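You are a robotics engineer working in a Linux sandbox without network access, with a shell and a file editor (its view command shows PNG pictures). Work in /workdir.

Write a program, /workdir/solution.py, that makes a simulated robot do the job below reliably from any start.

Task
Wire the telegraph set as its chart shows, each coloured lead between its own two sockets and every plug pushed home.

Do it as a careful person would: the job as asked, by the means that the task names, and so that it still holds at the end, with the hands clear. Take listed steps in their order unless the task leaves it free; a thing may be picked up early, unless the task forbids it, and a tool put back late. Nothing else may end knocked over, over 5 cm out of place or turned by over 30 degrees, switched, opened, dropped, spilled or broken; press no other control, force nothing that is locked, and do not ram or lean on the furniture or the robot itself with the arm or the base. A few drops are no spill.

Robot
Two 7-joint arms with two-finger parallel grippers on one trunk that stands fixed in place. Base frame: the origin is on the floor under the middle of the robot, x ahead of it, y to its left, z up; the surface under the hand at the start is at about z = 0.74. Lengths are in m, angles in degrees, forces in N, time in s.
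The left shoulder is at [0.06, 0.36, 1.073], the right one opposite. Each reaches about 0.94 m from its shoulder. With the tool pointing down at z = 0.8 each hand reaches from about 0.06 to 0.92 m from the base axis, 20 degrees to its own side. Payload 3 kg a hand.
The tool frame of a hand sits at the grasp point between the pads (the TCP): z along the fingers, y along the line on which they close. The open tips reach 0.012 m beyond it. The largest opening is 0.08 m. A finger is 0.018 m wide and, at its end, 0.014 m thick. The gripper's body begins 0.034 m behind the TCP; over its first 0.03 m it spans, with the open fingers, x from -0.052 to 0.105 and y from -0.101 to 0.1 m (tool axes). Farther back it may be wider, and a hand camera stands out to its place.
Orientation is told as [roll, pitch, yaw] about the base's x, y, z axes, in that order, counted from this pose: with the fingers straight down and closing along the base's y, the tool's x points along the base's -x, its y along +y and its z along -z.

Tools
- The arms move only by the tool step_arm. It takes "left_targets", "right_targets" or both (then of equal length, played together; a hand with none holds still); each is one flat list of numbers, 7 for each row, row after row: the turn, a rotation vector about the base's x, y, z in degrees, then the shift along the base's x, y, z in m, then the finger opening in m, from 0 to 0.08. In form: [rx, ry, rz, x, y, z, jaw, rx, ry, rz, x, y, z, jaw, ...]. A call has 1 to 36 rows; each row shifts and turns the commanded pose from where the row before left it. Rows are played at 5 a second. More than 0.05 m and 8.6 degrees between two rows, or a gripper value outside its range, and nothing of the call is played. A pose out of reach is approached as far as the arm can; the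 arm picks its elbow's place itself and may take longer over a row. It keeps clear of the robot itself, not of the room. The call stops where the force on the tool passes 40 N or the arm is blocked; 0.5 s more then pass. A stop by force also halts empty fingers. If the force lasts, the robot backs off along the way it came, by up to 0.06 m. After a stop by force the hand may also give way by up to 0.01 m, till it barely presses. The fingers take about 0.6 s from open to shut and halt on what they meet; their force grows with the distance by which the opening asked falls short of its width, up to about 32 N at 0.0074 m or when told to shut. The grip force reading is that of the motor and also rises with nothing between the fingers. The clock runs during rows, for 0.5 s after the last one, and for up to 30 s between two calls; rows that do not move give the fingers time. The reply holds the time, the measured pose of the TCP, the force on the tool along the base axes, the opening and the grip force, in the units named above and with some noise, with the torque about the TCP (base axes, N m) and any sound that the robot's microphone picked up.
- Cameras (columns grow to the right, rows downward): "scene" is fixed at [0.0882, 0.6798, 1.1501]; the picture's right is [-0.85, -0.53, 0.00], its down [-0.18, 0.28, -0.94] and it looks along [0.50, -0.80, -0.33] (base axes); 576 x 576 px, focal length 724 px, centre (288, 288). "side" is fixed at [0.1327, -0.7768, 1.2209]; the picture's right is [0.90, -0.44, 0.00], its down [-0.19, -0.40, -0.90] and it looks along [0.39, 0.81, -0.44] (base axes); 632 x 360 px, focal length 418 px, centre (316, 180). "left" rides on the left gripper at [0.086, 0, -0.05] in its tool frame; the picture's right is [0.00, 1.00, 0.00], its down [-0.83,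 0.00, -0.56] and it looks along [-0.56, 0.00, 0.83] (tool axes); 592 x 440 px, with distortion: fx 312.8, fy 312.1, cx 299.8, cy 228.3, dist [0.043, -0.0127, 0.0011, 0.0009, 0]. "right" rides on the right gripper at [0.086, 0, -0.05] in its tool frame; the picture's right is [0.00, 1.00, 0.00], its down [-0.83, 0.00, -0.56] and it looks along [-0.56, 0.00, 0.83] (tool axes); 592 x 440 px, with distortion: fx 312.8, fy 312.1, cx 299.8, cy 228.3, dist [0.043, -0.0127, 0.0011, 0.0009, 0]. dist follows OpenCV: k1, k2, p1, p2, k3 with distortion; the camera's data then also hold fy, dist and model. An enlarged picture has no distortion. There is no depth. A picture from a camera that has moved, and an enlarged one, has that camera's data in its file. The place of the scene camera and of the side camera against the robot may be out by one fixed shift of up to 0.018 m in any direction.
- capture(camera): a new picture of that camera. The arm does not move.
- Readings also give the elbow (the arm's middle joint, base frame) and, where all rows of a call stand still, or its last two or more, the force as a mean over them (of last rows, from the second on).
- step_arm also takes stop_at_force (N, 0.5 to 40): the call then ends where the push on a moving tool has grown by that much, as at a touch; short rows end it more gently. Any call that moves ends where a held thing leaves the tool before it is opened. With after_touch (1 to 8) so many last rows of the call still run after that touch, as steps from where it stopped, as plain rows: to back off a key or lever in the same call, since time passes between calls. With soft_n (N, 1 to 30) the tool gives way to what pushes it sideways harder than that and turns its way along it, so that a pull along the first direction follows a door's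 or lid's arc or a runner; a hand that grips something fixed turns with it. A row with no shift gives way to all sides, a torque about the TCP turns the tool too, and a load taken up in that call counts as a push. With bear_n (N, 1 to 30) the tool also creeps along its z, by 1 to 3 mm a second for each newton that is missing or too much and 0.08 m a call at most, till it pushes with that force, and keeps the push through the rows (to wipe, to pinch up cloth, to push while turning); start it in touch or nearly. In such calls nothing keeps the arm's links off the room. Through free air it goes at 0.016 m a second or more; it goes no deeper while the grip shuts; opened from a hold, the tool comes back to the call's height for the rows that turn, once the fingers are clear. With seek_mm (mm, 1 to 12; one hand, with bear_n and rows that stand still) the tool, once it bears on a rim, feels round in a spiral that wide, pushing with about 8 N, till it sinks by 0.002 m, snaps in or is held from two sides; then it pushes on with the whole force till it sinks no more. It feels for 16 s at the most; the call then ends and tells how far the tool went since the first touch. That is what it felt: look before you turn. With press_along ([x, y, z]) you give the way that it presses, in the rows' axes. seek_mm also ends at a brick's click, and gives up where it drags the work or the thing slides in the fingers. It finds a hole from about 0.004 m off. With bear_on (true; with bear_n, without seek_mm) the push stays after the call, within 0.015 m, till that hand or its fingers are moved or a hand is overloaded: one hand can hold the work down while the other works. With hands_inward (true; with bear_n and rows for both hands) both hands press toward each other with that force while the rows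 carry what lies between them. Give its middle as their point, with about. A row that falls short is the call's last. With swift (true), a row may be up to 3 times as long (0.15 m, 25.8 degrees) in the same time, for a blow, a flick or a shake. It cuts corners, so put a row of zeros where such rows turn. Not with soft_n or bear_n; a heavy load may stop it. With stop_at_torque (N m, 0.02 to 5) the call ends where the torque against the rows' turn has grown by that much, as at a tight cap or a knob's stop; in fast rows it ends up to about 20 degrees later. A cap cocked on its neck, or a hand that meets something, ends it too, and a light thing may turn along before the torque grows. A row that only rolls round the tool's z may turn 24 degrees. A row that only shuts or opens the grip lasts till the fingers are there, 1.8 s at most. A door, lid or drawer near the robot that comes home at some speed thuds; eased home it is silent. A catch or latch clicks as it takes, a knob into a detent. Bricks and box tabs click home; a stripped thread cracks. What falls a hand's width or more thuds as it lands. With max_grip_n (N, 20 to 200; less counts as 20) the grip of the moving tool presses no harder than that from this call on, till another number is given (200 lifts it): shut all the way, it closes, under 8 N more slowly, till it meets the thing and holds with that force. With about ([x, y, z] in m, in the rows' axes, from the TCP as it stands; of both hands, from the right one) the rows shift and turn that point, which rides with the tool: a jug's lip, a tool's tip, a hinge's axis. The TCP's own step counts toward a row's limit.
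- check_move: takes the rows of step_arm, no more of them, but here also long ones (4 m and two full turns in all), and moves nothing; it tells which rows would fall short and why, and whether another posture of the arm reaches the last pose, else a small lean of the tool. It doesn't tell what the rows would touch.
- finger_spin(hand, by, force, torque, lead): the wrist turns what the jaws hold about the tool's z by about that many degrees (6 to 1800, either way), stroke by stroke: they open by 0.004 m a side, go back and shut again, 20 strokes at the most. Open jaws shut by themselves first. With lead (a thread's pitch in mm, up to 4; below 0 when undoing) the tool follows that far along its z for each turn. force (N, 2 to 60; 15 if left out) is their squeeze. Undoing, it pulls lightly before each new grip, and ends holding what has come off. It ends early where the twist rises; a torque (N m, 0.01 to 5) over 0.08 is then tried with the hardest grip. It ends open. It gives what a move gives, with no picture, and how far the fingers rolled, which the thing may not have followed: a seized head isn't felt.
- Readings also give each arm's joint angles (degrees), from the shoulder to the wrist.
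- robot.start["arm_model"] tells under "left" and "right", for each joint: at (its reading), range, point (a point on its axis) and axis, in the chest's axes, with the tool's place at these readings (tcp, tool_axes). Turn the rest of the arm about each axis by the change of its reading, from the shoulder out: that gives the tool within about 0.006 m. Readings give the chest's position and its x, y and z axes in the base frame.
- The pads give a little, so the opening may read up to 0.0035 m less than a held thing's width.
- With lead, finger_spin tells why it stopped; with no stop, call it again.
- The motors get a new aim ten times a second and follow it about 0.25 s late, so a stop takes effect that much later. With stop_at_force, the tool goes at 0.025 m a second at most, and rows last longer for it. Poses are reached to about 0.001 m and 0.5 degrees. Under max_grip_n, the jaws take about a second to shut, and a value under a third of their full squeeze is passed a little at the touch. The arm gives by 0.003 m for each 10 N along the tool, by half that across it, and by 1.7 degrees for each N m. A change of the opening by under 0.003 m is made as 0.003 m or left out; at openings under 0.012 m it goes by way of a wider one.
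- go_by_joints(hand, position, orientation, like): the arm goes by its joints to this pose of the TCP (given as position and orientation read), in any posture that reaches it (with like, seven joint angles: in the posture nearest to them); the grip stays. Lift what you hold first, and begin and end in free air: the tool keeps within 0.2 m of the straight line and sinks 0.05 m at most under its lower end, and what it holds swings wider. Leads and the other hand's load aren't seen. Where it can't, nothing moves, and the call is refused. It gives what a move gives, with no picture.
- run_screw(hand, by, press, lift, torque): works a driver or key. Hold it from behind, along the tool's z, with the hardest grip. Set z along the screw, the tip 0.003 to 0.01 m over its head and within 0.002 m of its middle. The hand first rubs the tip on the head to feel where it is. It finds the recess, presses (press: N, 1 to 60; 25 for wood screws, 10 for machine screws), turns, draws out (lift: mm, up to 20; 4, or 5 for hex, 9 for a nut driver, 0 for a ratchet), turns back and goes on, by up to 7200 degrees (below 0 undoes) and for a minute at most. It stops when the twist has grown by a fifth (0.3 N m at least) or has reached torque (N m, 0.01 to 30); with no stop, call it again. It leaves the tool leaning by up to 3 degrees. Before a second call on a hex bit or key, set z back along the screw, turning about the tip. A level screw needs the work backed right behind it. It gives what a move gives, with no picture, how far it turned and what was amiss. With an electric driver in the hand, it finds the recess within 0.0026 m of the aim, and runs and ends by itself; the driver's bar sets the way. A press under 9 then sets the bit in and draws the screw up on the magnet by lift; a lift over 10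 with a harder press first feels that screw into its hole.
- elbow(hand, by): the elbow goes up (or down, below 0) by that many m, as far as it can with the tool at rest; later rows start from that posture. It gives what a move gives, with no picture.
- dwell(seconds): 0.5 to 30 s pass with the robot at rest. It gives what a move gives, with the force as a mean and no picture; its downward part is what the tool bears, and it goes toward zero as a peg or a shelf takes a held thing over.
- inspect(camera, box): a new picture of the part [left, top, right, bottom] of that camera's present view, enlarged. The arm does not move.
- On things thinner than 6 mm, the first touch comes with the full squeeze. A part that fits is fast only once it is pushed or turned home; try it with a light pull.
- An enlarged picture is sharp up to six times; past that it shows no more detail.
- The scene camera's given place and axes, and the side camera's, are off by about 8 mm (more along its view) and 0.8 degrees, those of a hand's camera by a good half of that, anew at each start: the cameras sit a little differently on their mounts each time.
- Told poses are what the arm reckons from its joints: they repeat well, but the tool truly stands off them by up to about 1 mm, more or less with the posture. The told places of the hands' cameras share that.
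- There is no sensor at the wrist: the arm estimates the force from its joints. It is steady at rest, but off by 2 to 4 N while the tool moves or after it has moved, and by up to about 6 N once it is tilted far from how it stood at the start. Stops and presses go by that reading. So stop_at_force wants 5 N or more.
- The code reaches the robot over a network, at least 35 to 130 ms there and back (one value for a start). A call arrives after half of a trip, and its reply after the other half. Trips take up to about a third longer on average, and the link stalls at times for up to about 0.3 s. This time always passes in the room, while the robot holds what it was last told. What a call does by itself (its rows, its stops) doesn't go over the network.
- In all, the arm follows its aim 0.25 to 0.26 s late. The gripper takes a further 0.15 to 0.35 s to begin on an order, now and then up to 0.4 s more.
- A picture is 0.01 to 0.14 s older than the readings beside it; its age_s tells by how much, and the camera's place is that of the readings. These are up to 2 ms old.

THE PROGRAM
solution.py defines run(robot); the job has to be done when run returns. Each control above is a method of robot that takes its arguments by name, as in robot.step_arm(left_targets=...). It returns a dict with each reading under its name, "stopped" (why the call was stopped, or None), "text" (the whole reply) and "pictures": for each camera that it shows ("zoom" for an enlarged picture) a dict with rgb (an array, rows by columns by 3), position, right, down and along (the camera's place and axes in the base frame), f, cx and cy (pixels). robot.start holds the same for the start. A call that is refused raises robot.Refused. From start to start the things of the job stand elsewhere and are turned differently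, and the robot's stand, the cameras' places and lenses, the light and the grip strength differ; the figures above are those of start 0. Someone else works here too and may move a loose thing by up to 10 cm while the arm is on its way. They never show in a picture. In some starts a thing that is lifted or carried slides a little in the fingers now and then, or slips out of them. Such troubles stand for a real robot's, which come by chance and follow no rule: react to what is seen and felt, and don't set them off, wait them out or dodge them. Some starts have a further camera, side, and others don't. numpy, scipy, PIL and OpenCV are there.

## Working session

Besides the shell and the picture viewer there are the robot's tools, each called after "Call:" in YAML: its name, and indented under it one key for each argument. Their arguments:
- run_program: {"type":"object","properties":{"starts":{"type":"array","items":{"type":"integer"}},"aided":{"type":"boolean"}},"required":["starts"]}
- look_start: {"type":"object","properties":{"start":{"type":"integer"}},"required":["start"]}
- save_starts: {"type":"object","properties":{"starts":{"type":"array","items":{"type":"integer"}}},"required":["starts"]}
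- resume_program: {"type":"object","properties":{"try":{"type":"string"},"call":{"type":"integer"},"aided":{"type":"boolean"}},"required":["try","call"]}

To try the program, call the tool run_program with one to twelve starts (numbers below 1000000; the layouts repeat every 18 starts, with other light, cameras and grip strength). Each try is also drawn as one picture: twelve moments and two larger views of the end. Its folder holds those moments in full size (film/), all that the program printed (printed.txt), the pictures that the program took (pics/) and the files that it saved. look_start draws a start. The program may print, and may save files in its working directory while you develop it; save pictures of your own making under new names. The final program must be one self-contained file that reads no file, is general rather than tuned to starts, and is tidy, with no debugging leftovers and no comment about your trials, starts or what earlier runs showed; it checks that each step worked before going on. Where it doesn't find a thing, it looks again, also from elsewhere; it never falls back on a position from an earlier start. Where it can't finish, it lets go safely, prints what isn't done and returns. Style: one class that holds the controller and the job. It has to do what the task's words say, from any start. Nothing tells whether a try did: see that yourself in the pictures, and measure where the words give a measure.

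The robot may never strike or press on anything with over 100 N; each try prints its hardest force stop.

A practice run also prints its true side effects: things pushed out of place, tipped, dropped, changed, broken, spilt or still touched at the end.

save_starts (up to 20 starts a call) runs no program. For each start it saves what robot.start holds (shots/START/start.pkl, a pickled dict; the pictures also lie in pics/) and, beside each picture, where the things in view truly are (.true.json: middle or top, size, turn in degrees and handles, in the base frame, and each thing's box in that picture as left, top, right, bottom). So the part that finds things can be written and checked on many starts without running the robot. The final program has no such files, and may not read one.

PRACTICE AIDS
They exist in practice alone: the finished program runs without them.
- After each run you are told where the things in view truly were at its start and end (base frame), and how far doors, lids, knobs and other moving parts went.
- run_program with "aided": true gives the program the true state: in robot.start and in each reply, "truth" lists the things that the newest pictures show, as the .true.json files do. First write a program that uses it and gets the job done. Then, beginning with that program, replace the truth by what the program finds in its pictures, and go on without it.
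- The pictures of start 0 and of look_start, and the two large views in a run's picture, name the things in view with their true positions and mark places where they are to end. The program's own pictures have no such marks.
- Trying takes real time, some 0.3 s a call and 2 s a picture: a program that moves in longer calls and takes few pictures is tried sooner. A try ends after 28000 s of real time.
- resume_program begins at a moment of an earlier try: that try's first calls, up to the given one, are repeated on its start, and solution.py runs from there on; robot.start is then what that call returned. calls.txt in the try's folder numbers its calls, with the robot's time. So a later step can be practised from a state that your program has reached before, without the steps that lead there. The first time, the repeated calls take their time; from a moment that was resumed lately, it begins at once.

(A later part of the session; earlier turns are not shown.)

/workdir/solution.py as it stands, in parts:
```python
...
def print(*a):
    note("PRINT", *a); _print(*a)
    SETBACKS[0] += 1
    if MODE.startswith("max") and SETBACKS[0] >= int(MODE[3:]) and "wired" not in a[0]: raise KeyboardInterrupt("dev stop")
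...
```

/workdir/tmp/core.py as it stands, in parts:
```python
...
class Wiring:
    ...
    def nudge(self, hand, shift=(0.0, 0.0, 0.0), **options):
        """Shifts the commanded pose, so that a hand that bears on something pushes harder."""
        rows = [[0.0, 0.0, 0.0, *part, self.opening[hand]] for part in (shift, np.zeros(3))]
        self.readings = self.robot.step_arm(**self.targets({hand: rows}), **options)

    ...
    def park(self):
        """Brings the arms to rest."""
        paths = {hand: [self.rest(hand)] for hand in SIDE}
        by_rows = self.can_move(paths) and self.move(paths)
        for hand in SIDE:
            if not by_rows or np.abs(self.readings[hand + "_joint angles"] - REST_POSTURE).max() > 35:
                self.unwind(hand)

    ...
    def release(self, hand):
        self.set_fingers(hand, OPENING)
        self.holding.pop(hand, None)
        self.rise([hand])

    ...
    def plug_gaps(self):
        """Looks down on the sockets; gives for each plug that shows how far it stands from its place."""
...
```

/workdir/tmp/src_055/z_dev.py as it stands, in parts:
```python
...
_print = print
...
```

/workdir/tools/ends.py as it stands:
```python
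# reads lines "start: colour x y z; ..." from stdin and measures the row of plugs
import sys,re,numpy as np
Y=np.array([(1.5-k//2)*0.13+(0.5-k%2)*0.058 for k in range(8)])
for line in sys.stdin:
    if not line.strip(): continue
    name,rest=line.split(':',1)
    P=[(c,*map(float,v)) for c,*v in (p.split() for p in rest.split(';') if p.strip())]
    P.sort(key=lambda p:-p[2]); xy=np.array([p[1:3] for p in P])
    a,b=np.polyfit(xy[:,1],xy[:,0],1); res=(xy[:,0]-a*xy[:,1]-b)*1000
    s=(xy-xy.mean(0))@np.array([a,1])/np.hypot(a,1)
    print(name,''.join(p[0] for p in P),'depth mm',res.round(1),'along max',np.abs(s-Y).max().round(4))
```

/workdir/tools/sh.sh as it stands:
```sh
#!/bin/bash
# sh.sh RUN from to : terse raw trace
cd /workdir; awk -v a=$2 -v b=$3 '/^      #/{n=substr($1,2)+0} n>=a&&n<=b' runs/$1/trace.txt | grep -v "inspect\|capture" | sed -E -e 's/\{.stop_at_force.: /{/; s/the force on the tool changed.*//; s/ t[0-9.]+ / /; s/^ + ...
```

```bash
cd /workdir && python3 tools/build.py final && awk 'length>120{print FILENAME":"FNR": "length}' solution.py; python3 - <<'EOF'
import ast,re,collections
src=open('/workdir/solution.py').read(); t=ast.parse(src)
names=collections.Counter(re.findall(r'[A-Za-z_]\w*',src))
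defs=[n.name for n in ast.walk(t) if isinstance(n,(ast.FunctionDef,ast.ClassDef))]
consts=[x.id for n in t.body if isinstance(n,ast.Assign) for tg in n.targets for x in ast.walk(tg) if isinstance(x,ast.Name)]
imports=[a.asname or a.name for n in t.body if isinstance(n,(ast.Import,ast.ImportFrom)) for a in n.names]
attrs={n.attr for n in ast.walk(t) if isinstance(n,ast.Attribute) and isinstance(n.ctx,ast.Store)}
print('unused:',[d for d in defs+consts+imports+list(attrs) if names[d]<2])
print('classes:',[n.name for n in ast.walk(t) if isinstance(n,ast.ClassDef)], 'lines',src.count('\n'))
for f in ast.walk(t):
    if isinstance(f,ast.FunctionDef):
        st={n.id for n in ast.walk(f) if isinstance(n,ast.Name) and isinstance(n.ctx,ast.Store)}|{a.arg for a in f.args.args}
        ld={n.id for n in ast.walk(f) if isinstance(n,ast.Name) and isinstance(n.ctx,ast.Load)}
        if st-ld-{'_','self'}: print('unused local',f.name,st-ld-{'_','self'})
print([l.strip() for l in src.split('\n') if re.search(r'\bopen\(|truth|pickle|imwrite|debug|TODO|trial|earlier run',l)])
EOF
python3 tools/build.py full
```

```text
unused: ['__init__']
classes: ['Wiring'] lines 1489
[]
```

Call:
run_program:
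  starts: [312,313,314,315,316,317,318,319,320,321,322,323]

```text
start 312: the program ran to its end; ended at 687 s after 442 calls; force stops 0; side effects: none; picture: runs/057_start312/film.png
truly, at the start (base frame, m): red lead middle [0.531, 0.044, 0.743]; red plug middle [0.53, 0.282, 0.747], turned 0.0 degrees; red plug middle [0.532, -0.194, 0.747], turned -180.0 degrees; yellow lead middle [0.378, 0.036, 0.743]; yellow plug middle [0.406, 0.263, 0.747], turned -26.0 degrees; yellow plug middle [0.369, -0.2, 0.747], turned 166.0 degrees; blue lead middle [0.462, 0.058, 0.743]; blue plug middle [0.45, 0.295, 0.747], turned 3.0 degrees; blue plug middle [0.471, -0.18, 0.747], turned -177.0 degrees; green lead middle [0.416, 0.13, 0.744]; green plug middle [0.448, 0.365, 0.747], turned -10.0 degrees; green plug middle [0.351, -0.095, 0.747], turned 156.0 degrees; knurled nut middle [0.405, 0.52, 0.747], turned -90.0 degrees; swivel mirror middle [0.494, 0.565, 0.784], turned -75.0 degrees; new wheel middle [0.53, -0.385, 0.772], turned -90.0 degrees; telegraph set middle [0.665, 0.099, 0.813], turned -93.0 degrees
truly, at the end (base frame, m): red lead middle [0.474, 0.221, 0.754]; red plug middle [0.595, 0.196, 0.774], turned -92.0 degrees; red plug middle [0.599, 0.268, 0.774], turned -93.0 degrees; yellow lead middle [0.471, 0.046, 0.756]; yellow plug middle [0.593, 0.138, 0.774], turned -93.0 degrees; yellow plug middle [0.584, -0.064, 0.774], turned -93.0 degrees; blue lead middle [0.46, -0.059, 0.754]; blue plug middle [0.586, 0.008, 0.774], turned -93.0 degrees; blue plug middle [0.581, -0.122, 0.774], turned -92.0 degrees; green lead middle [0.485, 0.207, 0.757]; green plug middle [0.589, 0.066, 0.774], turned -91.0 degrees; green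 plug middle [0.601, 0.326, 0.774], turned -94.0 degrees; thumb nut middle [0.555, -0.514, 0.82], turned -90.0 degrees; new wheel middle [0.53, -0.385, 0.772], turned -90.0 degrees; knurled nut middle [0.405, 0.52, 0.747], turned -90.0 degrees; swivel mirror middle [0.494, 0.565, 0.784], turned -75.0 degrees
setback: the grip on the green lead failed
setback: the grip on the green lead failed
all four leads are wired as the chart shows, and every plug is home
steps: relay wire wire wire wire relay wire wire

start 313: the program ran to its end; ended at 709 s after 414 calls; force stops 0; side effects: none; picture: runs/057_start313/film.png
truly, at the start (base frame, m): red lead middle [0.593, -0.013, 0.743]; red plug middle [0.62, 0.223, 0.748], turned -6.0 degrees; red plug middle [0.565, -0.249, 0.747], turned 173.0 degrees; yellow lead middle [0.462, -0.055, 0.743]; yellow plug middle [0.455, 0.183, 0.747], turned 2.0 degrees; yellow plug middle [0.473, -0.292, 0.747], turned -178.0 degrees; blue lead middle [0.501, -0.17, 0.743]; blue plug middle [0.54, 0.065, 0.747], turned -10.0 degrees; blue plug middle [0.46, -0.404, 0.747], turned 170.0 degrees; green lead middle [0.402, -0.025, 0.743]; green plug middle [0.396, 0.213, 0.747], turned 1.0 degrees; green plug middle [0.406, -0.263, 0.747], turned -179.0 degrees; lens tube middle [0.655, 0.415, 0.8], turned -90.0 degrees; swivel mirror middle [0.544, 0.415, 0.784], turned -75.0 degrees; black eyepiece middle [0.6, 0.415, 0.77], turned -90.0 degrees; optics block middle [0.6, 0.415, 0.757], turned -90.0 degrees
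truly, at the end (base frame, m): red lead middle [0.487, 0.015, 0.752]; red plug middle [0.611, -0.003, 0.774], turned -84.0 degrees; red plug middle [0.604, 0.068, 0.774], turned -84.0 degrees; yellow lead middle [0.513, -0.184, 0.754]; yellow plug middle [0.617, -0.061, 0.774], turned -84.0 degrees; yellow plug middle [0.638, -0.262, 0.774], turned -84.0 degrees; blue lead middle [0.517, -0.276, 0.754]; blue plug middle [0.644, -0.32, 0.774], turned -84.0 degrees; blue plug middle [0.631, -0.19, 0.774], turned -84.0 degrees; green lead middle [0.501, -0.016, 0.756]; green plug middle [0.598, 0.126, 0.774], turned -84.0 degrees; green plug middle [0.624, -0.133, 0.774], turned -84.0 degrees; swivel mirror middle [0.544, 0.415, 0.784], turned -75.0 degrees; brass column middle [0.45, 0.455, 0.757], turned -90.0 degrees; knurled nut middle [0.455, 0.37, 0.747], turned -90.0 degrees; black eyepiece middle [0.6, 0.415, 0.77], turned -90.0 degrees
all four leads are wired as the chart shows, and every plug is home
steps: pick tip_set relay wire wire wire relay wire

start 314: the program ran to its end; ended at 803 s after 489 calls; force stops 0; side effects: none; picture: runs/057_start314/film.png
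truly, at the start (base frame, m): red lead middle [0.607, -0.154, 0.743]; red plug middle [0.606, 0.083, 0.747], turned 0.0 degrees; red plug middle [0.608, -0.392, 0.747], turned -179.0 degrees; yellow lead middle [0.607, -0.018, 0.743]; yellow plug middle [0.569, 0.216, 0.747], turned 9.0 degrees; yellow plug middle [0.642, -0.253, 0.747], turned -174.0 degrees; blue lead middle [0.649, -0.122, 0.743]; blue plug middle [0.652, 0.116, 0.747], turned -1.0 degrees; blue plug middle [0.644, -0.36, 0.747], turned 178.0 degrees; green lead middle [0.512, -0.057, 0.743]; green plug middle [0.479, 0.179, 0.747], turned 8.0 degrees; green plug middle [0.542, -0.293, 0.747], turned -172.0 degrees; swivel mirror middle [0.594, 0.415, 0.784], turned -75.0 degrees; lens tube middle [0.705, 0.415, 0.8], turned -90.0 degrees; black eyepiece middle [0.65, 0.415, 0.77], turned -90.0 degrees; knurled nut middle [0.505, 0.37, 0.747], turned -90.0 degrees
truly, at the end (base frame, m): red lead middle [0.601, 0.067, 0.754]; red plug middle [0.716, 0.003, 0.774], turned -97.0 degrees; red plug middle [0.726, 0.075, 0.774], turned -98.0 degrees; yellow lead middle [0.578, -0.143, 0.753]; yellow plug middle [0.682, -0.254, 0.774], turned -98.0 degrees; yellow plug middle [0.709, -0.054, 0.774], turned -98.0 degrees; blue lead middle [0.562, -0.238, 0.754]; blue plug middle [0.674, -0.312, 0.774], turned -97.0 degrees; blue plug middle [0.692, -0.183, 0.774], turned -98.0 degrees; green lead middle [0.607, 0.016, 0.753]; green plug middle [0.733, 0.132, 0.774], turned -97.0 degrees; green plug middle [0.699, -0.125, 0.774], turned -97.0 degrees; brass column middle [0.5, 0.455, 0.757], turned -90.0 degrees; knurled nut middle [0.505, 0.37, 0.747], turned -90.0 degrees; swivel mirror middle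 [0.594, 0.415, 0.784], turned -75.0 degrees; black eyepiece middle [0.65, 0.415, 0.77], turned -90.0 degrees
all four leads are wired as the chart shows, and every plug is home
steps: wire relay wire relay wire relay rake relay rake relay rake relay wire

start 315: the program ran to its end; ended at 685 s after 436 calls; force stops 0; side effects: none; picture: runs/057_start315/film.png
truly, at the start (base frame, m): red lead middle [0.527, 0.023, 0.743]; red plug middle [0.549, 0.26, 0.747], turned -5.0 degrees; red plug middle [0.504, -0.214, 0.747], turned 175.0 degrees; yellow lead middle [0.433, -0.085, 0.744]; yellow plug middle [0.499, 0.139, 0.747], turned -28.0 degrees; yellow plug middle [0.407, -0.322, 0.747], turned 171.0 degrees; blue lead middle [0.586, -0.027, 0.743]; blue plug middle [0.589, 0.212, 0.747], turned -1.0 degrees; blue plug middle [0.581, -0.264, 0.747], turned 179.0 degrees; green lead middle [0.462, 0.052, 0.743]; green plug middle [0.471, 0.288, 0.747], turned -8.0 degrees; green plug middle [0.443, -0.183, 0.747], turned 169.0 degrees; new wheel middle [0.58, -0.485, 0.772], turned -90.0 degrees; telegraph set middle [0.727, -0.065, 0.813], turned -80.0 degrees; lens tube middle [0.655, 0.465, 0.8], turned -90.0 degrees; wheel stand middle [0.62, -0.485, 0.756], turned -90.0 degrees
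truly, at the end (base frame, m): red lead middle [0.508, 0.039, 0.755]; red plug middle [0.638, 0.014, 0.774], turned -80.0 degrees; red plug middle [0.626, 0.085, 0.774], turned -80.0 degrees; yellow lead middle [0.551, -0.164, 0.754]; yellow plug middle [0.648, -0.043, 0.774], turned -80.0 degrees; yellow plug middle [0.684, -0.242, 0.774], turned -80.0 degrees; blue lead middle [0.565, -0.267, 0.754]; blue plug middle [0.694, -0.299, 0.774], turned -80.0 degrees; blue plug middle [0.671, -0.171, 0.774], turned -80.0 degrees; green lead middle [0.529, 0.0, 0.755]; green plug middle [0.615, 0.142, 0.774], turned -80.0 degrees; green plug middle [0.661, -0.114, 0.774], turned -80.0 degrees; new wheel middle [0.58, -0.485, 0.772], turned -90.0 degrees; optics block middle [0.6, 0.465, 0.757], turned -90.0 degrees; lens tube middle [0.655, 0.465, 0.8], turned -90.0 degrees; wheel stand middle [0.62, -0.485, 0.756], turned -90.0 degrees
setback: the red plug does not lie as it seemed to
setback: the red plug does not lie as it seemed to
all four leads are wired as the chart shows, and every plug is home
steps: relay wire wire wire wire wire relay wire

start 316: the program ran to its end; ended at 659 s after 421 calls; force stops 0; side effects: none; picture: runs/057_start316/film.png
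truly, at the start (base frame, m): red lead middle [0.713, 0.076, 0.743]; red plug middle [0.759, 0.31, 0.747], turned -11.0 degrees; red plug middle [0.666, -0.157, 0.747], turned 170.0 degrees; yellow lead middle [0.515, -0.031, 0.743]; yellow plug middle [0.505, 0.207, 0.747], turned 3.0 degrees; yellow plug middle [0.527, -0.268, 0.747], turned -177.0 degrees; blue lead middle [0.586, -0.123, 0.743]; blue plug middle [0.582, 0.115, 0.747], turned 0.0 degrees; blue plug middle [0.586, -0.361, 0.747], turned -180.0 degrees; green lead middle [0.491, -0.123, 0.743]; green plug middle [0.474, 0.115, 0.747], turned 4.0 degrees; green plug middle [0.506, -0.36, 0.747], turned -176.0 degrees; new wheel middle [0.63, -0.535, 0.772], turned -90.0 degrees; wheel stand middle [0.67, -0.535, 0.756], turned -90.0 degrees; telegraph set middle [0.761, -0.076, 0.815], turned -90.0 degrees; thumb nut middle [0.655, -0.664, 0.82], turned -90.0 degrees
truly, at the end (base frame, m): red lead middle [0.565, 0.062, 0.754]; red plug middle [0.689, 0.017, 0.774], turned -89.0 degrees; red plug middle [0.688, 0.089, 0.774], turned -90.0 degrees; yellow lead middle [0.575, -0.148, 0.753]; yellow plug middle [0.69, -0.041, 0.774], turned -89.0 degrees; yellow plug middle [0.693, -0.243, 0.774], turned -89.0 degrees; blue lead middle [0.569, -0.244, 0.755]; blue plug middle [0.692, -0.171, 0.774], turned -89.0 degrees; blue plug middle [0.693, -0.301, 0.774], turned -89.0 degrees; green lead middle [0.579, 0.022, 0.754]; green plug middle [0.687, 0.147, 0.774], turned -89.0 degrees; green plug middle [0.69, -0.113, 0.774], turned -89.0 degrees; brass column middle [0.5, 0.455, 0.757], turned -90.0 degrees; knurled nut middle [0.505, 0.37, 0.747], turned -90.0 degrees; swivel mirror middle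 [0.594, 0.415, 0.784], turned -75.0 degrees; black eyepiece middle [0.65, 0.415, 0.77], turned -90.0 degrees
all four leads are wired as the chart shows, and every plug is home
steps: pick tip_set wire wire wire relay wire push_again

start 317: the program ran to its end; ended at 655 s after 409 calls; force stops 0; side effects: none; picture: runs/057_start317/film.png
truly, at the start (base frame, m): red lead middle [0.49, 0.036, 0.743]; red plug middle [0.497, 0.274, 0.747], turned -2.0 degrees; red plug middle [0.482, -0.202, 0.747], turned 178.0 degrees; yellow lead middle [0.358, -0.138, 0.743]; yellow plug middle [0.349, 0.099, 0.747], turned 9.0 degrees; yellow plug middle [0.365, -0.376, 0.747], turned -177.0 degrees; blue lead middle [0.436, -0.089, 0.743]; blue plug middle [0.451, 0.149, 0.747], turned -4.0 degrees; blue plug middle [0.419, -0.326, 0.747], turned 176.0 degrees; green lead middle [0.337, 0.049, 0.743]; green plug middle [0.335, 0.287, 0.747], turned 0.0 degrees; green plug middle [0.336, -0.189, 0.747], turned 177.0 degrees; telegraph set middle [0.64, -0.033, 0.813], turned -93.0 degrees; lens tube middle [0.555, 0.465, 0.8], turned -90.0 degrees; wiring chart middle [0.853, 0.043, 0.873], turned -89.0 degrees; black eyepiece middle [0.5, 0.465, 0.77], turned -90.0 degrees
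truly, at the end (base frame, m): red lead middle [0.451, 0.093, 0.752]; red plug middle [0.572, 0.065, 0.774], turned -93.0 degrees; red plug middle [0.576, 0.137, 0.774], turned -93.0 degrees; yellow lead middle [0.445, -0.09, 0.753]; yellow plug middle [0.557, -0.195, 0.774], turned -93.0 degrees; yellow plug middle [0.569, 0.007, 0.774], turned -93.0 degrees; blue lead middle [0.435, -0.19, 0.754]; blue plug middle [0.554, -0.253, 0.774], turned -93.0 degrees; blue plug middle [0.561, -0.123, 0.774], turned -93.0 degrees; green lead middle [0.462, 0.075, 0.756]; green plug middle [0.579, 0.194, 0.774], turned -93.0 degrees; green plug middle [0.565, -0.065, 0.774], turned -93.0 degrees; swivel mirror middle [0.444, 0.465, 0.784], turned -75.0 degrees; black eyepiece middle [0.5, 0.465, 0.77], turned -90.0 degrees; new wheel middle [0.48, -0.485, 0.772], turned -90.0 degrees; lens tube middle [0.555, 0.465, 0.8], turned -90.0 degrees
all four leads are wired as the chart shows, and every plug is home
steps: relay wire wire relay wire relay wire

start 318: the program ran to its end; ended at 646 s after 389 calls; force stops 0; side effects: none; picture: runs/057_start318/film.png
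truly, at the start (base frame, m): red lead middle [0.537, -0.038, 0.743]; red plug middle [0.555, 0.199, 0.747], turned -4.0 degrees; red plug middle [0.518, -0.276, 0.747], turned 176.0 degrees; yellow lead middle [0.464, -0.139, 0.743]; yellow plug middle [0.515, 0.09, 0.747], turned -23.0 degrees; yellow plug middle [0.457, -0.376, 0.747], turned -179.0 degrees; blue lead middle [0.446, -0.003, 0.743]; blue plug middle [0.454, 0.235, 0.747], turned -1.0 degrees; blue plug middle [0.437, -0.241, 0.747], turned 178.0 degrees; green lead middle [0.361, -0.072, 0.743]; green plug middle [0.368, 0.166, 0.747], turned -2.0 degrees; green plug middle [0.352, -0.31, 0.747], turned 178.0 degrees; new wheel middle [0.53, -0.485, 0.772], turned -90.0 degrees; telegraph set middle [0.651, -0.015, 0.813], turned -91.0 degrees; wheel stand middle [0.57, -0.485, 0.756], turned -90.0 degrees; wiring chart middle [0.872, -0.076, 0.873], turned -89.0 degrees
truly, at the end (base frame, m): red lead middle [0.453, 0.113, 0.759]; red plug middle [0.579, 0.08, 0.774], turned 91.0 degrees; red plug middle [0.579, 0.152, 0.774], turned 94.0 degrees; yellow lead middle [0.46, -0.084, 0.752]; yellow plug middle [0.577, -0.18, 0.774], turned -90.0 degrees; yellow plug middle [0.578, 0.022, 0.774], turned -91.0 degrees; blue lead middle [0.453, -0.183, 0.756]; blue plug middle [0.577, -0.108, 0.774], turned -91.0 degrees; blue plug middle [0.576, -0.238, 0.774], turned -90.0 degrees; green lead middle [0.469, 0.087, 0.754]; green plug middle [0.58, 0.21, 0.774], turned -90.0 degrees; green plug middle [0.578, -0.05, 0.774], turned -91.0 degrees; swivel mirror middle [0.494, 0.465, 0.784], turned -75.0 degrees; knurled nut middle [0.405, 0.42, 0.747], turned -90.0 degrees; brass column middle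 [0.4, 0.505, 0.757], turned -90.0 degrees; new wheel middle [0.53, -0.485, 0.772], turned -90.0 degrees
all four leads are wired as the chart shows, and every plug is home
steps: relay wire wire wire relay rake relay wire

start 319: the program ran to its end; ended at 530 s after 335 calls; force stops 0; side effects: none; picture: runs/057_start319/film.png
truly, at the start (base frame, m): red lead middle [0.447, -0.02, 0.743]; red plug middle [0.454, 0.218, 0.747], turned -2.0 degrees; red plug middle [0.421, -0.255, 0.747], turned 168.0 degrees; yellow lead middle [0.351, 0.027, 0.743]; yellow plug middle [0.344, 0.265, 0.747], turned 1.0 degrees; yellow plug middle [0.394, -0.204, 0.747], turned -160.0 degrees; blue lead middle [0.437, -0.12, 0.743]; blue plug middle [0.41, 0.116, 0.747], turned 8.0 degrees; blue plug middle [0.476, -0.352, 0.747], turned -172.0 degrees; green lead middle [0.325, -0.099, 0.743]; green plug middle [0.301, 0.138, 0.747], turned 6.0 degrees; green plug middle [0.348, -0.336, 0.747], turned -174.0 degrees; lens tube middle [0.555, 0.415, 0.8], turned -90.0 degrees; wiring chart middle [0.827, -0.045, 0.873], turned -90.0 degrees; telegraph set middle [0.625, -0.11, 0.813], turned -87.0 degrees; black eyepiece middle [0.5, 0.415, 0.77], turned -90.0 degrees
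truly, at the end (base frame, m): red lead middle [0.422, 0.019, 0.753]; red plug middle [0.544, 0.053, 0.774], turned -88.0 degrees; red plug middle [0.547, -0.019, 0.774], turned -87.0 degrees; yellow lead middle [0.438, -0.185, 0.753]; yellow plug middle [0.55, -0.077, 0.774], turned -88.0 degrees; yellow plug middle [0.559, -0.279, 0.774], turned -87.0 degrees; blue lead middle [0.437, -0.286, 0.753]; blue plug middle [0.561, -0.337, 0.774], turned -87.0 degrees; blue plug middle [0.555, -0.207, 0.774], turned -87.0 degrees; green lead middle [0.436, -0.021, 0.757]; green plug middle [0.541, 0.111, 0.774], turned -87.0 degrees; green plug middle [0.552, -0.149, 0.774], turned -88.0 degrees; swivel mirror middle [0.444, 0.415, 0.784], turned -75.0 degrees; black eyepiece middle [0.5, 0.415, 0.77], turned -90.0 degrees; lens tube middle [0.555, 0.415, 0.8], turned -90.0 degrees; optics block middle [0.5, 0.415, 0.757], turned -90.0 degrees
all four leads are wired as the chart shows, and every plug is home
steps: wire wire wire relay wire

start 320: the program ran to its end; ended at 735 s after 446 calls; force stops 0; side effects: none; picture: runs/057_start320/film.png
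truly, at the start (base frame, m): red lead middle [0.516, 0.203, 0.743]; red plug middle [0.525, 0.436, 0.747], turned -14.0 degrees; red plug middle [0.499, -0.03, 0.747], turned 172.0 degrees; yellow lead middle [0.489, 0.146, 0.744]; yellow plug middle [0.547, 0.376, 0.747], turned -4.0 degrees; yellow plug middle [0.432, -0.083, 0.747], turned 169.0 degrees; blue lead middle [0.484, -0.024, 0.744]; blue plug middle [0.472, 0.214, 0.747], turned 0.0 degrees; blue plug middle [0.491, -0.262, 0.747], turned -179.0 degrees; green lead middle [0.362, 0.162, 0.743]; green plug middle [0.359, 0.4, 0.747], turned 0.0 degrees; green plug middle [0.362, -0.076, 0.747], turned -180.0 degrees; lens tube middle [0.605, 0.565, 0.8], turned -90.0 degrees; swivel mirror middle [0.494, 0.565, 0.784], turned -75.0 degrees; black eyepiece middle [0.55, 0.565, 0.77], turned -90.0 degrees; knurled nut middle [0.405, 0.52, 0.747], turned -90.0 degrees
truly, at the end (base frame, m): red lead middle [0.462, 0.212, 0.759]; red plug middle [0.581, 0.15, 0.774], turned -98.0 degrees; red plug middle [0.588, 0.222, 0.774], turned -98.0 degrees; yellow lead middle [0.45, -0.002, 0.754]; yellow plug middle [0.559, -0.109, 0.774], turned -95.0 degrees; yellow plug middle [0.577, 0.092, 0.774], turned -95.0 degrees; blue lead middle [0.44, -0.086, 0.753]; blue plug middle [0.553, -0.167, 0.774], turned -95.0 degrees; blue plug middle [0.565, -0.037, 0.774], turned -95.0 degrees; green lead middle [0.473, 0.165, 0.754]; green plug middle [0.593, 0.279, 0.774], turned -95.0 degrees; green plug middle [0.57, 0.02, 0.774], turned -95.0 degrees; thumb nut middle [0.555, -0.514, 0.82], turned -90.0 degrees; new wheel middle [0.53, -0.385, 0.772], turned -90.0 degrees; knurled nut middle [0.405, 0.52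, 0.747], turned -90.0 degrees; swivel mirror middle [0.494, 0.565, 0.784], turned -75.0 degrees
setback: the right arm fell short
all four leads are wired as the chart shows, and every plug is home
steps: wire wire relay wire relay wire relay wire

start 321: the program ran to its end; ended at 794 s after 464 calls; force stops 0; side effects: none; picture: runs/057_start321/film.png
truly, at the start (base frame, m): red lead middle [0.513, 0.058, 0.743]; red plug middle [0.563, 0.29, 0.747], turned -13.0 degrees; red plug middle [0.454, -0.171, 0.747], turned 167.0 degrees; yellow lead middle [0.439, -0.062, 0.743]; yellow plug middle [0.508, 0.166, 0.747], turned -16.0 degrees; yellow plug middle [0.373, -0.291, 0.747], turned 164.0 degrees; blue lead middle [0.503, -0.146, 0.743]; blue plug middle [0.558, 0.082, 0.747], turned -1.0 degrees; blue plug middle [0.441, -0.375, 0.747], turned 170.0 degrees; green lead middle [0.386, 0.079, 0.743]; green plug middle [0.437, 0.311, 0.747], turned -13.0 degrees; green plug middle [0.333, -0.153, 0.747], turned 167.0 degrees; lens tube middle [0.555, 0.465, 0.8], turned -90.0 degrees; new wheel middle [0.48, -0.485, 0.772], turned -90.0 degrees; swivel mirror middle [0.444, 0.465, 0.784], turned -75.0 degrees; black eyepiece middle [0.5, 0.465, 0.77], turned -90.0 degrees
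truly, at the end (base frame, m): red lead middle [0.43, 0.099, 0.755]; red plug middle [0.557, 0.06, 0.774], turned -86.0 degrees; red plug middle [0.552, 0.132, 0.774], turned -86.0 degrees; yellow lead middle [0.457, -0.129, 0.761]; yellow plug middle [0.576, -0.199, 0.774], turned -86.0 degrees; yellow plug middle [0.561, 0.003, 0.774], turned -86.0 degrees; blue lead middle [0.453, -0.192, 0.758]; blue plug middle [0.58, -0.257, 0.774], turned -86.0 degrees; blue plug middle [0.569, -0.127, 0.774], turned -86.0 degrees; green lead middle [0.447, 0.06, 0.756]; green plug middle [0.547, 0.19, 0.774], turned -86.0 degrees; green plug middle [0.566, -0.069, 0.774], turned -86.0 degrees; swivel mirror middle [0.444, 0.465, 0.784], turned -75.0 degrees; black eyepiece middle [0.5, 0.465, 0.77], turned -90.0 degrees; new wheel middle [0.48, -0.485, 0.772], turned -90.0 degrees; lens tube middle [0.555, 0.465, 0.8], turned -90.0 degrees
setback: the red lead is caught
all four leads are wired as the chart shows, and every plug is home
steps: relay wire wire relay wire relay pick tip_set relay wire

start 322: the program ran to its end; ended at 629 s after 383 calls; force stops 0; side effects: none; picture: runs/057_start322/film.png
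truly, at the start (base frame, m): red lead middle [0.606, 0.075, 0.743]; red plug middle [0.586, 0.312, 0.747], turned 5.0 degrees; red plug middle [0.624, -0.163, 0.747], turned -175.0 degrees; yellow lead middle [0.506, -0.098, 0.743]; yellow plug middle [0.477, 0.138, 0.747], turned 12.0 degrees; yellow plug middle [0.527, -0.335, 0.747], turned -175.0 degrees; blue lead middle [0.538, -0.008, 0.743]; blue plug middle [0.546, 0.229, 0.747], turned -4.0 degrees; blue plug middle [0.565, -0.241, 0.747], turned -161.0 degrees; green lead middle [0.486, 0.17, 0.743]; green plug middle [0.5, 0.407, 0.747], turned -4.0 degrees; green plug middle [0.471, -0.068, 0.747], turned 176.0 degrees; new wheel middle [0.63, -0.435, 0.772], turned -90.0 degrees; swivel mirror middle [0.594, 0.515, 0.784], turned -75.0 degrees; wheel stand middle [0.67, -0.435, 0.756], turned -90.0 degrees; knurled nut middle [0.505, 0.47, 0.747], turned -90.0 degrees
truly, at the end (base frame, m): red lead middle [0.551, 0.178, 0.753]; red plug middle [0.673, 0.15, 0.774], turned -91.0 degrees; red plug middle [0.674, 0.222, 0.774], turned -91.0 degrees; yellow lead middle [0.555, -0.017, 0.753]; yellow plug middle [0.672, 0.092, 0.774], turned -91.0 degrees; yellow plug middle [0.669, -0.11, 0.774], turned -91.0 degrees; blue lead middle [0.547, -0.108, 0.754]; blue plug middle [0.668, -0.168, 0.774], turned -91.0 degrees; blue plug middle [0.669, -0.037, 0.774], turned -91.0 degrees; green lead middle [0.562, 0.156, 0.756]; green plug middle [0.675, 0.28, 0.774], turned -91.0 degrees; green plug middle [0.671, 0.02, 0.774], turned -91.0 degrees; knurled nut middle [0.505, 0.47, 0.747], turned -90.0 degrees; swivel mirror middle [0.594, 0.515, 0.784], turned -75.0 degrees; brass column middle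 [0.5, 0.555, 0.757], turned -90.0 degrees; new wheel middle [0.63, -0.435, 0.772], turned -90.0 degrees
all four leads are wired as the chart shows, and every plug is home
steps: relay wire wire wire relay wire

start 323: the program ran to its end; ended at 735 s after 434 calls; force stops 0; side effects: none; picture: runs/057_start323/film.png
truly, at the start (base frame, m): red lead middle [0.533, 0.057, 0.743]; red plug middle [0.542, 0.294, 0.747], turned -2.0 degrees; red plug middle [0.526, -0.179, 0.747], turned 169.0 degrees; yellow lead middle [0.48, -0.222, 0.743]; yellow plug middle [0.455, 0.003, 0.747], turned -15.0 degrees; yellow plug middle [0.506, -0.453, 0.747], turned 168.0 degrees; blue lead middle [0.508, -0.149, 0.745]; blue plug middle [0.559, 0.08, 0.747], turned -2.0 degrees; blue plug middle [0.442, -0.377, 0.747], turned 168.0 degrees; green lead middle [0.42, -0.039, 0.743]; green plug middle [0.452, 0.197, 0.747], turned -8.0 degrees; green plug middle [0.385, -0.275, 0.747], turned 172.0 degrees; new wheel middle [0.53, -0.535, 0.772], turned -90.0 degrees; wheel stand middle [0.57, -0.535, 0.756], turned -90.0 degrees; telegraph set middle [0.668, -0.069, 0.813], turned -93.0 degrees; thumb nut middle [0.555, -0.664, 0.82], turned -90.0 degrees
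truly, at the end (base frame, m): red lead middle [0.481, 0.089, 0.753]; red plug middle [0.599, 0.029, 0.774], turned -93.0 degrees; red plug middle [0.604, 0.101, 0.774], turned -93.0 degrees; yellow lead middle [0.474, -0.126, 0.754]; yellow plug middle [0.596, -0.029, 0.774], turned -93.0 degrees; yellow plug middle [0.585, -0.231, 0.774], turned -93.0 degrees; blue lead middle [0.466, -0.215, 0.753]; blue plug middle [0.583, -0.289, 0.774], turned -93.0 degrees; blue plug middle [0.59, -0.159, 0.774], turned -93.0 degrees; green lead middle [0.493, 0.04, 0.757]; green plug middle [0.606, 0.158, 0.774], turned 86.0 degrees; green plug middle [0.593, -0.101, 0.774], turned 88.0 degrees; swivel mirror middle [0.494, 0.415, 0.784], turned -75.0 degrees; brass column middle [0.4, 0.455, 0.757], turned -90.0 degrees; knurled nut middle [0.405, 0.37, 0.747], turned -90.0 degrees; black eyepiece middle [0.55, 0.415, 0.77], turned -90.0 degrees
all four leads are wired as the chart shows, and every plug is home
steps: relay wire wire relay wire relay relay wire
```

```bash
cd /workdir && python3 tools/ends.py <<'EOF'
312: r 0.595 0.196; r 0.599 0.268; y 0.593 0.138; y 0.584 -0.064; b 0.586 0.008; b 0.581 -0.122; g 0.589 0.066; g 0.601 0.326
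313: r 0.611 -0.003; r 0.604 0.068; y 0.617 -0.061; y 0.638 -0.262; b 0.644 -0.32; b 0.631 -0.19; g 0.598 0.126; g 0.624 -0.133
314: r 0.716 0.003; r 0.726 0.075; y 0.682 -0.254; y 0.709 -0.054; b 0.674 -0.312; b 0.692 -0.183; g 0.733 0.132; g 0.699 -0.125
315: r 0.638 0.014; r 0.626 0.085; y 0.648 -0.043; y 0.684 -0.242; b 0.694 -0.299; b 0.671 -0.171; g 0.615 0.142; g 0.661 -0.114
316: r 0.689 0.017; r 0.688 0.089; y 0.69 -0.041; y 0.693 -0.243; b 0.692 -0.171; b 0.693 -0.301; g 0.687 0.147; g 0.69 -0.113
317: r 0.572 0.065; r 0.576 0.137; y 0.557 -0.195; y 0.569 0.007; b 0.554 -0.253; b 0.561 -0.123; g 0.579 0.194; g 0.565 -0.065
318: r 0.579 0.08; r 0.579 0.152; y 0.577 -0.18; y 0.578 0.022; b 0.577 -0.108; b 0.576 -0.238; g 0.58 0.21; g 0.578 -0.05
319: r 0.544 0.053; r 0.547 -0.019; y 0.55 -0.077; y 0.559 -0.279; b 0.561 -0.337; b 0.555 -0.207; g 0.541 0.111; g 0.552 -0.149
320: r 0.581 0.15; r 0.588 0.222; y 0.559 -0.109; y 0.577 0.092; b 0.553 -0.167; b 0.565 -0.037; g 0.593 0.279; g 0.57 0.02
321: r 0.557 0.06; r 0.552 0.132; y 0.576 -0.199; y 0.561 0.003; b 0.58 -0.257; b 0.569 -0.127; g 0.547 0.19; g 0.566 -0.069
322: r 0.673 0.15; r 0.674 0.222; y 0.672 0.092; y 0.669 -0.11; b 0.668 -0.168; b 0.669 -0.037; g 0.675 0.28; g 0.671 0.02
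323: r 0.599 0.029; r 0.604 0.101; y 0.596 -0.029; y 0.585 -0.231; b 0.583 -0.289; b 0.59 -0.159; g 0.606 0.158; g 0.593 -0.101
EOF
for r in runs/057_*; do echo -n "${r: -3} s$(grep -c 'heard: snap' $r/trace.txt) p$(grep -c "heard: pop" $r/trace.txt) t$(grep -c thud $r/trace.txt) l$(grep -c "left the tool" $r/trace.txt) | "; done; echo; for s in 312 315 320; do echo "== $s"; tools/tr.sh 057_start$s | grep -B3 "PRINT setback" | cut -c1-230; done
```

```text
312 grrygbyb depth mm [-0.1  0.5 -0.3  0.4 -0.4 -0.7  0.5  0.1] along max 0.0002
313 grrygbyb depth mm [ 0.2  0.2 -0.2 -0.2 -0.6  0.5  0.1  0.1] along max 0.0004
314 grrygbyb depth mm [-0.3  0.2 -0.2  0.4 -0.2  0.5 -0.  -0.3] along max 0.0005
315 grrygbyb depth mm [-0.3  0.6 -0.1 -0.3  0.  -0.1  0.2  0. ] along max 0.0001
316 grrygbyb depth mm [-0.1  0.1  0.1  0.3 -0.8  0.4  0.4 -0.4] along max 0.0
317 grrygbyb depth mm [-0.3 -0.   0.   0.3  0.4 -0.3 -0.2  0. ] along max 0.0005
318 grrygbyb depth mm [ 0.2 -0.3  0.2 -0.3  0.3 -0.2  0.3 -0.2] along max 0.0
319 grrygbyb depth mm [-0.2  0.2  0.   0.5 -0.7 -0.3  0.5 -0.1] along max 0.0002
320 grrygbyb depth mm [-0.   0.  -0.6  0.6 -0.   0.   0.4 -0.4] along max 0.0004
321 grrygbyb depth mm [-0.3  0.5  0.3  0.1 -0.1 -1.3  0.5  0.3] along max 0.0005
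322 grrygbyb depth mm [ 0.  -0.   0.1  0.1  0.2 -0.9  0.3  0.2] along max 0.0008
323 grrygbyb depth mm [-0.3  0.7 -0.5 -0.4  0.4  0.5 -0.7  0.3] along max 0.0006
312 s8 p0 t0 l0 | 313 s8 p0 t0 l0 | 314 s8 p0 t0 l0 | 315 s8 p0 t0 l0 | 316 s8 p0 t0 l0 | 317 s8 p0 t0 l0 | 318 s8 p0 t0 l0 | 319 s8 p0 t0 l0 | 320 s8 p0 t0 l0 | 321 s8 p0 t0 l0 | 322 s8 p0 t0 l0 | 323 s8 p0 t0 l0 | 
== 312
#184 > insert (left, 5)
#214 < survey (<yellow cov[(2)] [[0.402 0.262] 68 m0.73 NOGRIP loop] [[0.368 -0.198] -105 r -0.04]>, <green [[0.44 0.366] 90 l -0.07] [[0.354 -0.092] -114 r 1.34]>)
#214 > wire (<green 
#232 PRINT setback: the grip on the green lead failed
#246 < survey (<yellow cov[(2)] [[0.402 0.264] 68 m0.73 NOGRIP loop] [[0.368 -0.198] -104 r -0.04]>, <green [[0.44 0.366] 90 l -0.07] [[0.355 -0.093] -114 r 2.36]>)
#246 > wire (<green 
#264 PRINT setback: the grip on the green lead failed
== 315
#113 > insert (left, 5)
#144 < survey (<red [[0.552 0.258] 86 l -0.05] [[0.51 -0.211] -95 r 1.28]>, <yellow [[0.51 0.13] 55 l 1.06] [[0.405 -0.318] -100 r -0.06]>, <green cov[(1)] [[0.472 0.286] 83 l -0.06] [[0.444 -0.179] -101 r 1.03]>)
#144 > wire (<red 
#159 PRINT setback: the red plug does not lie as it seemed to
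#173 < survey (<red [[0.548 0.258] 87 l -0.05] [[0.505 -0.211] -96 r 1.26]>, <yellow [[0.508 0.13] 56 l 1.05] [[0.404 -0.319] -100 r -0.06]>, <green cov[(1)] [[0.472 0.288] 83 l -0.06] [[0.444 -0.18] -101 r 1.03]>)
#173 > wire (<red 
#188 PRINT setback: the red plug does not lie as it seemed to
== 320
#39 < survey (<red cov[(1)] [[0.525 0.436] 76 l -0.09] [[0.499 -0.028] -99 NOGRIP]>, <yellow cov[(3)] [[0.547 0.374] 86 l -0.07] [[0.433 -0.082] -103 r -0.02]>, <green [[0.359 0.4] 91 l -0.08] [[0.363 -0.074] -90 r -0.01]>, <blue 
#39 > wire (<green 
#54 PRINT setback: the right arm fell short
```

```bash
cd /workdir && grep -h "< plug_gaps" runs/057_start3{12,16,21,22}/trace.txt runs/055_start30{2,6}/trace.txt | python3 -c "
import sys,re,numpy as np
for l in sys.stdin: print(np.round([float(x)*1e3 for x in re.findall(r'\d:(-?[\d.e-]+)',l)],1))"; tools/tr.sh 057_start321 | grep "insert\|check_plugs"| tr '\n' ' '; echo; n=$(tools/tr.sh 057_start321 | grep "insert (left, 5" | sed -E 's/#([0-9]+).*/\1/'); tools/sh.sh 057_start321 $((n+2)) $((n+19)) 120; echo; tools/tr.sh 057_start316 | grep -A12 "push_home (False" | cut -c1-200 | head -5; tools/tr.sh 057_start316 | tail -12 | cut -c1-160
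```

```text
[ 0.2 -0.2 -0.3 -0.3 -0.5 -0.3 -0.5 -0.8]
[-1.6 -1.1 -0.8 -0.1  0.3  2.1  0.7  1. ]
[-0.1  0.1  0.1  0.5 -0.3 -0.8 -0.4 -0.5]
[-1.5 -1.5 -1.6 -1.3 -1.2 -0.3 -1.4 -1.8]
[-0.6 -0.7 -0.8 -0.8 -3.4 -3.5 -3.9 -4.3]
[-0.4 -0.3 -0.2  0.6 -0.8 -0.2 -0.8 -0.6]
[-0.9 -0.8 -1.1 -1.4 -0.9 -1.7]
[-1.1 -1.1 -1.1 -1.5 -1.1 -1.8]
[-0.4 -0.3 -0.4 -0.2 -0.8 -0.5 -0.9 -1.3]
#89 > insert (right, 6) #110 > insert (left, 3) #158 > insert (left, 0) #178 > insert (right, 4) #258 > insert (right, 7) #277 > insert (left, 5) #418 > insert (left, 1) #436 > insert (right, 2) #456 > check_plugs () #460 < check_plugs {} 0.4s 
#279  l [0.5083, -0.1024, 0.8453] [0.0, -12.4, 4.1] F[1.5, -1.2, 1.5] o0.0129 r [0.359, -0.5992, 1.0209] [-0.2, -0.3, 0.
< fit_set ([ 0.5752 -0.0325  0.7757  4.0249  0.0489], ((2, 5))) 0.0s
< aim_at [ 0.5818 -0.1263  0.7756] 0.1s
< fit_held_plug ([ 0.0145 -0.0001 -0.0097], -18.86, 1.109) 0.8s
#282 {10} l [0.5469, -0.1286, 0.7798] [0.3, -18.5, 3.7] F[1.5, 0.5, -0.3] o0.0129 
#283 {10} l [0.5469, -0.1282, 0.7799] [-0.1, -19.0, 4.3] F[2.4, 0.5, -0.5] o0.0129 
#284 {9} l [0.5554, -0.1283, 0.7804] [-0.1, -18.9, 4.2] F[-2.6, -0.1, 0.4] o0.0129 
#285  l [0.5569, -0.1283, 0.7805] [-0.1, -18.9, 4.1] F[-2.6, -0.6, 0.4] o0.0129 
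#286  l [0.5582, -0.1282, 0.7804] [-0.1, -18.9, 4.1] F[-3.3, -0.3, 0.4] o0.0129 
#287  l [0.5588, -0.1284, 0.7804] [0.0, -18.8, 4.2] F[-6.0, 1.1, 0.9] o0.0129 
#288  l [0.5594, -0.1283, 0.7805] [0.0, -18.7, 4.2] F[-7.6, 0.8, -0.6] o0.0129 
#289  l [0.5596, -0.1283, 0.7805] [0.0, -18.6, 4.2] F[-8.6, 1.2, -0.6] o0.0129 
#290  l [0.5604, -0.128, 0.7805] [0.0, -18.6, 4.2] F[-11.9, 1.9, 0.2] o0.0129 
#291  l [0.5617, -0.1281, 0.7807] [0.0, -18.5, 4.2] F[-12.4, 1.6, 0.5] o0.0129 
#292  l [0.5632, -0.1279, 0.7806] [0.0, -18.5, 4.1] F[-12.3, 0.0, 0.4] o0.0129  heard: snap
#293  l [0.5632, -0.1279, 0.7806] [0.0, -18.5, 4.1] F[-12.4, 0.3, 0.6] o0.0129 
#294  l [0.5632, -0.1279, 0.7805] [-0.1, -18.6, 4.1] F[-6.2, -1.6, -0.5] o0.0129 
< push_home (True, 0.001903, 14.7) 0.0s
#295  l [0.5632, -0.1279, 0.7806] [-0.1, -18.6, 4.1] F[1.7, 0.6, 0.9] o0.0257 
#296  l [0.5507, -0.1267, 0.9187] [0.3, -18.9, 4.0] F[2.9, 0.0, 0.4] o0.0257 
== step at 296
> check_set ()

#221 < push_home (False, -0.001376, 23.4) 0.1s
#233 < survey (<red [[0.573 0.316] 94 l -0.06] [[0.667 -0.146] -79 NOGRIP loop]>, <green [[0.473 0.112] 94 l -0.02] [[0.505 -0.358] -90 r -0.07]>)
#233 > wire (<green 
#252 > insert (left, 0)
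#271 > insert (right, 4)
#348 > insert (left, 1)
#367 > insert (right, 2)
#387 > check_plugs ()
#391 < plug_gaps {0:-0.001574 1:-0.001134 2:-0.0007851 3:-6.729e-05 4:0.0003098 5:0.002137 6:0.0006788 7:0.001006} 0.4s
#391 < check_plugs {5:0.002} 0.4s
#391 > push_again (5, 0.002)
#395 > hold_set (left, 5)
#400 < hold_set (([0.6746 0.0649 0.8307], 0.6007, 38), ([0.6738 0.1448 0.8308], 0.6007, 38)) 0.0s
#413 > check_plugs ()
#417 < plug_gaps {0:-7.463e-05 1:0.0001177 2:9.051e-05 3:0.0005178 4:-0.0002619 5:-0.0008129 6:-0.0004499 7:-0.0005042} 0.4s
#417 < check_plugs {} 0.4s
#421 PRINT all four leads are wired as the chart shows, and every plug is home
```

```bash
cd /workdir && cat > tmp/exp_deep.py <<'EOF'
def experiment(job, rec):
    hand = "left"; job.opening[hand] = 0.0
    def show(tag):
        t = rec.capture(camera="left").get("truth") or []
        t = [x for x in (t if isinstance(t, list) else sum(t.values(), [])) if "blue plug" in str(x.get("name")) or "set" in str(x.get("name"))]
        _print(tag, job.readings["left_position"], job.readings["left_ft_force"], [(x["name"][:4], x.get("middle")) for x in t])
    show("start")
    for k in range(5):
        job.nudge(hand, 0.001 * job.inward); show(k)
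    job.nudge(hand, -0.008 * job.inward); show("back")
    job.release(hand); job.park(); _print(job.plug_gaps()); job.park()
EOF
python3 tools/build.py full 057_start321:293 tmp/exp_deep.py
```

```text
state [ 0.5743 -0.0329  0.7754  3.9932  0.0582] {0, 3, 4, 6, 7} {0, 3, 4, 6}
```

Call:
resume_program:
  try: "057_start321"
  call: 293
  aided: true

```text
start 321: the program ran to its end; ended at 511 s after 24 calls; force stops 0; side effects: none; picture: runs/058_start321/film.png
truly, at the start (base frame, m): red lead middle [0.513, 0.058, 0.743]; red plug middle [0.563, 0.29, 0.747], turned -13.0 degrees; red plug middle [0.454, -0.171, 0.747], turned 167.0 degrees; yellow lead middle [0.439, -0.062, 0.743]; yellow plug middle [0.508, 0.166, 0.747], turned -16.0 degrees; yellow plug middle [0.373, -0.291, 0.747], turned 164.0 degrees; blue lead middle [0.503, -0.146, 0.743]; blue plug middle [0.558, 0.082, 0.747], turned -1.0 degrees; blue plug middle [0.441, -0.375, 0.747], turned 170.0 degrees; green lead middle [0.386, 0.079, 0.743]; green plug middle [0.437, 0.311, 0.747], turned -13.0 degrees; green plug middle [0.333, -0.153, 0.747], turned 167.0 degrees; lens tube middle [0.555, 0.465, 0.8], turned -90.0 degrees; new wheel middle [0.48, -0.485, 0.772], turned -90.0 degrees; swivel mirror middle [0.444, 0.465, 0.784], turned -75.0 degrees; black eyepiece middle [0.5, 0.465, 0.77], turned -90.0 degrees
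truly, at the end (base frame, m): red lead middle [0.513, 0.058, 0.743]; red plug middle [0.563, 0.29, 0.747], turned -13.0 degrees; red plug middle [0.454, -0.171, 0.747], turned 167.0 degrees; yellow lead middle [0.451, -0.11, 0.752]; yellow plug middle [0.576, -0.199, 0.774], turned -86.0 degrees; yellow plug middle [0.561, 0.003, 0.774], turned -86.0 degrees; blue lead middle [0.454, -0.208, 0.754]; blue plug middle [0.58, -0.257, 0.774], turned -86.0 degrees; blue plug middle [0.571, -0.127, 0.774], turned -86.0 degrees; green lead middle [0.447, 0.059, 0.754]; green plug middle [0.547, 0.19, 0.774], turned -86.0 degrees; green plug middle [0.566, -0.069, 0.774], turned -86.0 degrees; swivel mirror middle [0.444, 0.465, 0.784], turned -75.0 degrees; new wheel middle [0.48, -0.485, 0.772], turned -90.0 degrees; black eyepiece middle [0.5, 0.465, 0.77], turned -90.0 degrees; lens tube middle [0.555, 0.465, 0.8], turned -90.0 degrees
start [0.5633, -0.128, 0.7807] [-12.4, 0.3, 0.6] [('blue', None), ('blue', None), ('tele', None)]
0 [0.5645, -0.1277, 0.7805] [-12.3, -0.2, 0.7] [('blue', None), ('blue', None), ('tele', None)]
1 [0.5647, -0.1277, 0.7805] [-15.1, 0.5, 1.1] [('blue', None), ('blue', None), ('tele', None)]
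2 [0.5647, -0.1277, 0.7804] [-15.6, 0.7, 1.2] [('blue', None), ('blue', None), ('tele', None)]
3 [0.5647, -0.1277, 0.7804] [-19.0, 1.7, 1.8] [('blue', None), ('blue', None), ('tele', None)]
4 [0.5648, -0.1278, 0.7804] [-22.2, 2.6, 2.5] [('blue', None), ('blue', None), ('tele', None)]
back [0.5647, -0.1277, 0.7804] [-3.7, -4.1, -1.4] [('blue', None), ('blue', None), ('tele', None)]
{0: np.float64(-0.0018187489610672855), 3: np.float64(-0.0014633737937857069), 4: np.float64(-0.0010658063495191756), 5: np.float64(-0.0012794903592974337), 6: np.float64(-0.0009410693363609354), 7: np.float64(-0.0011295728902330957)}
steps:
```

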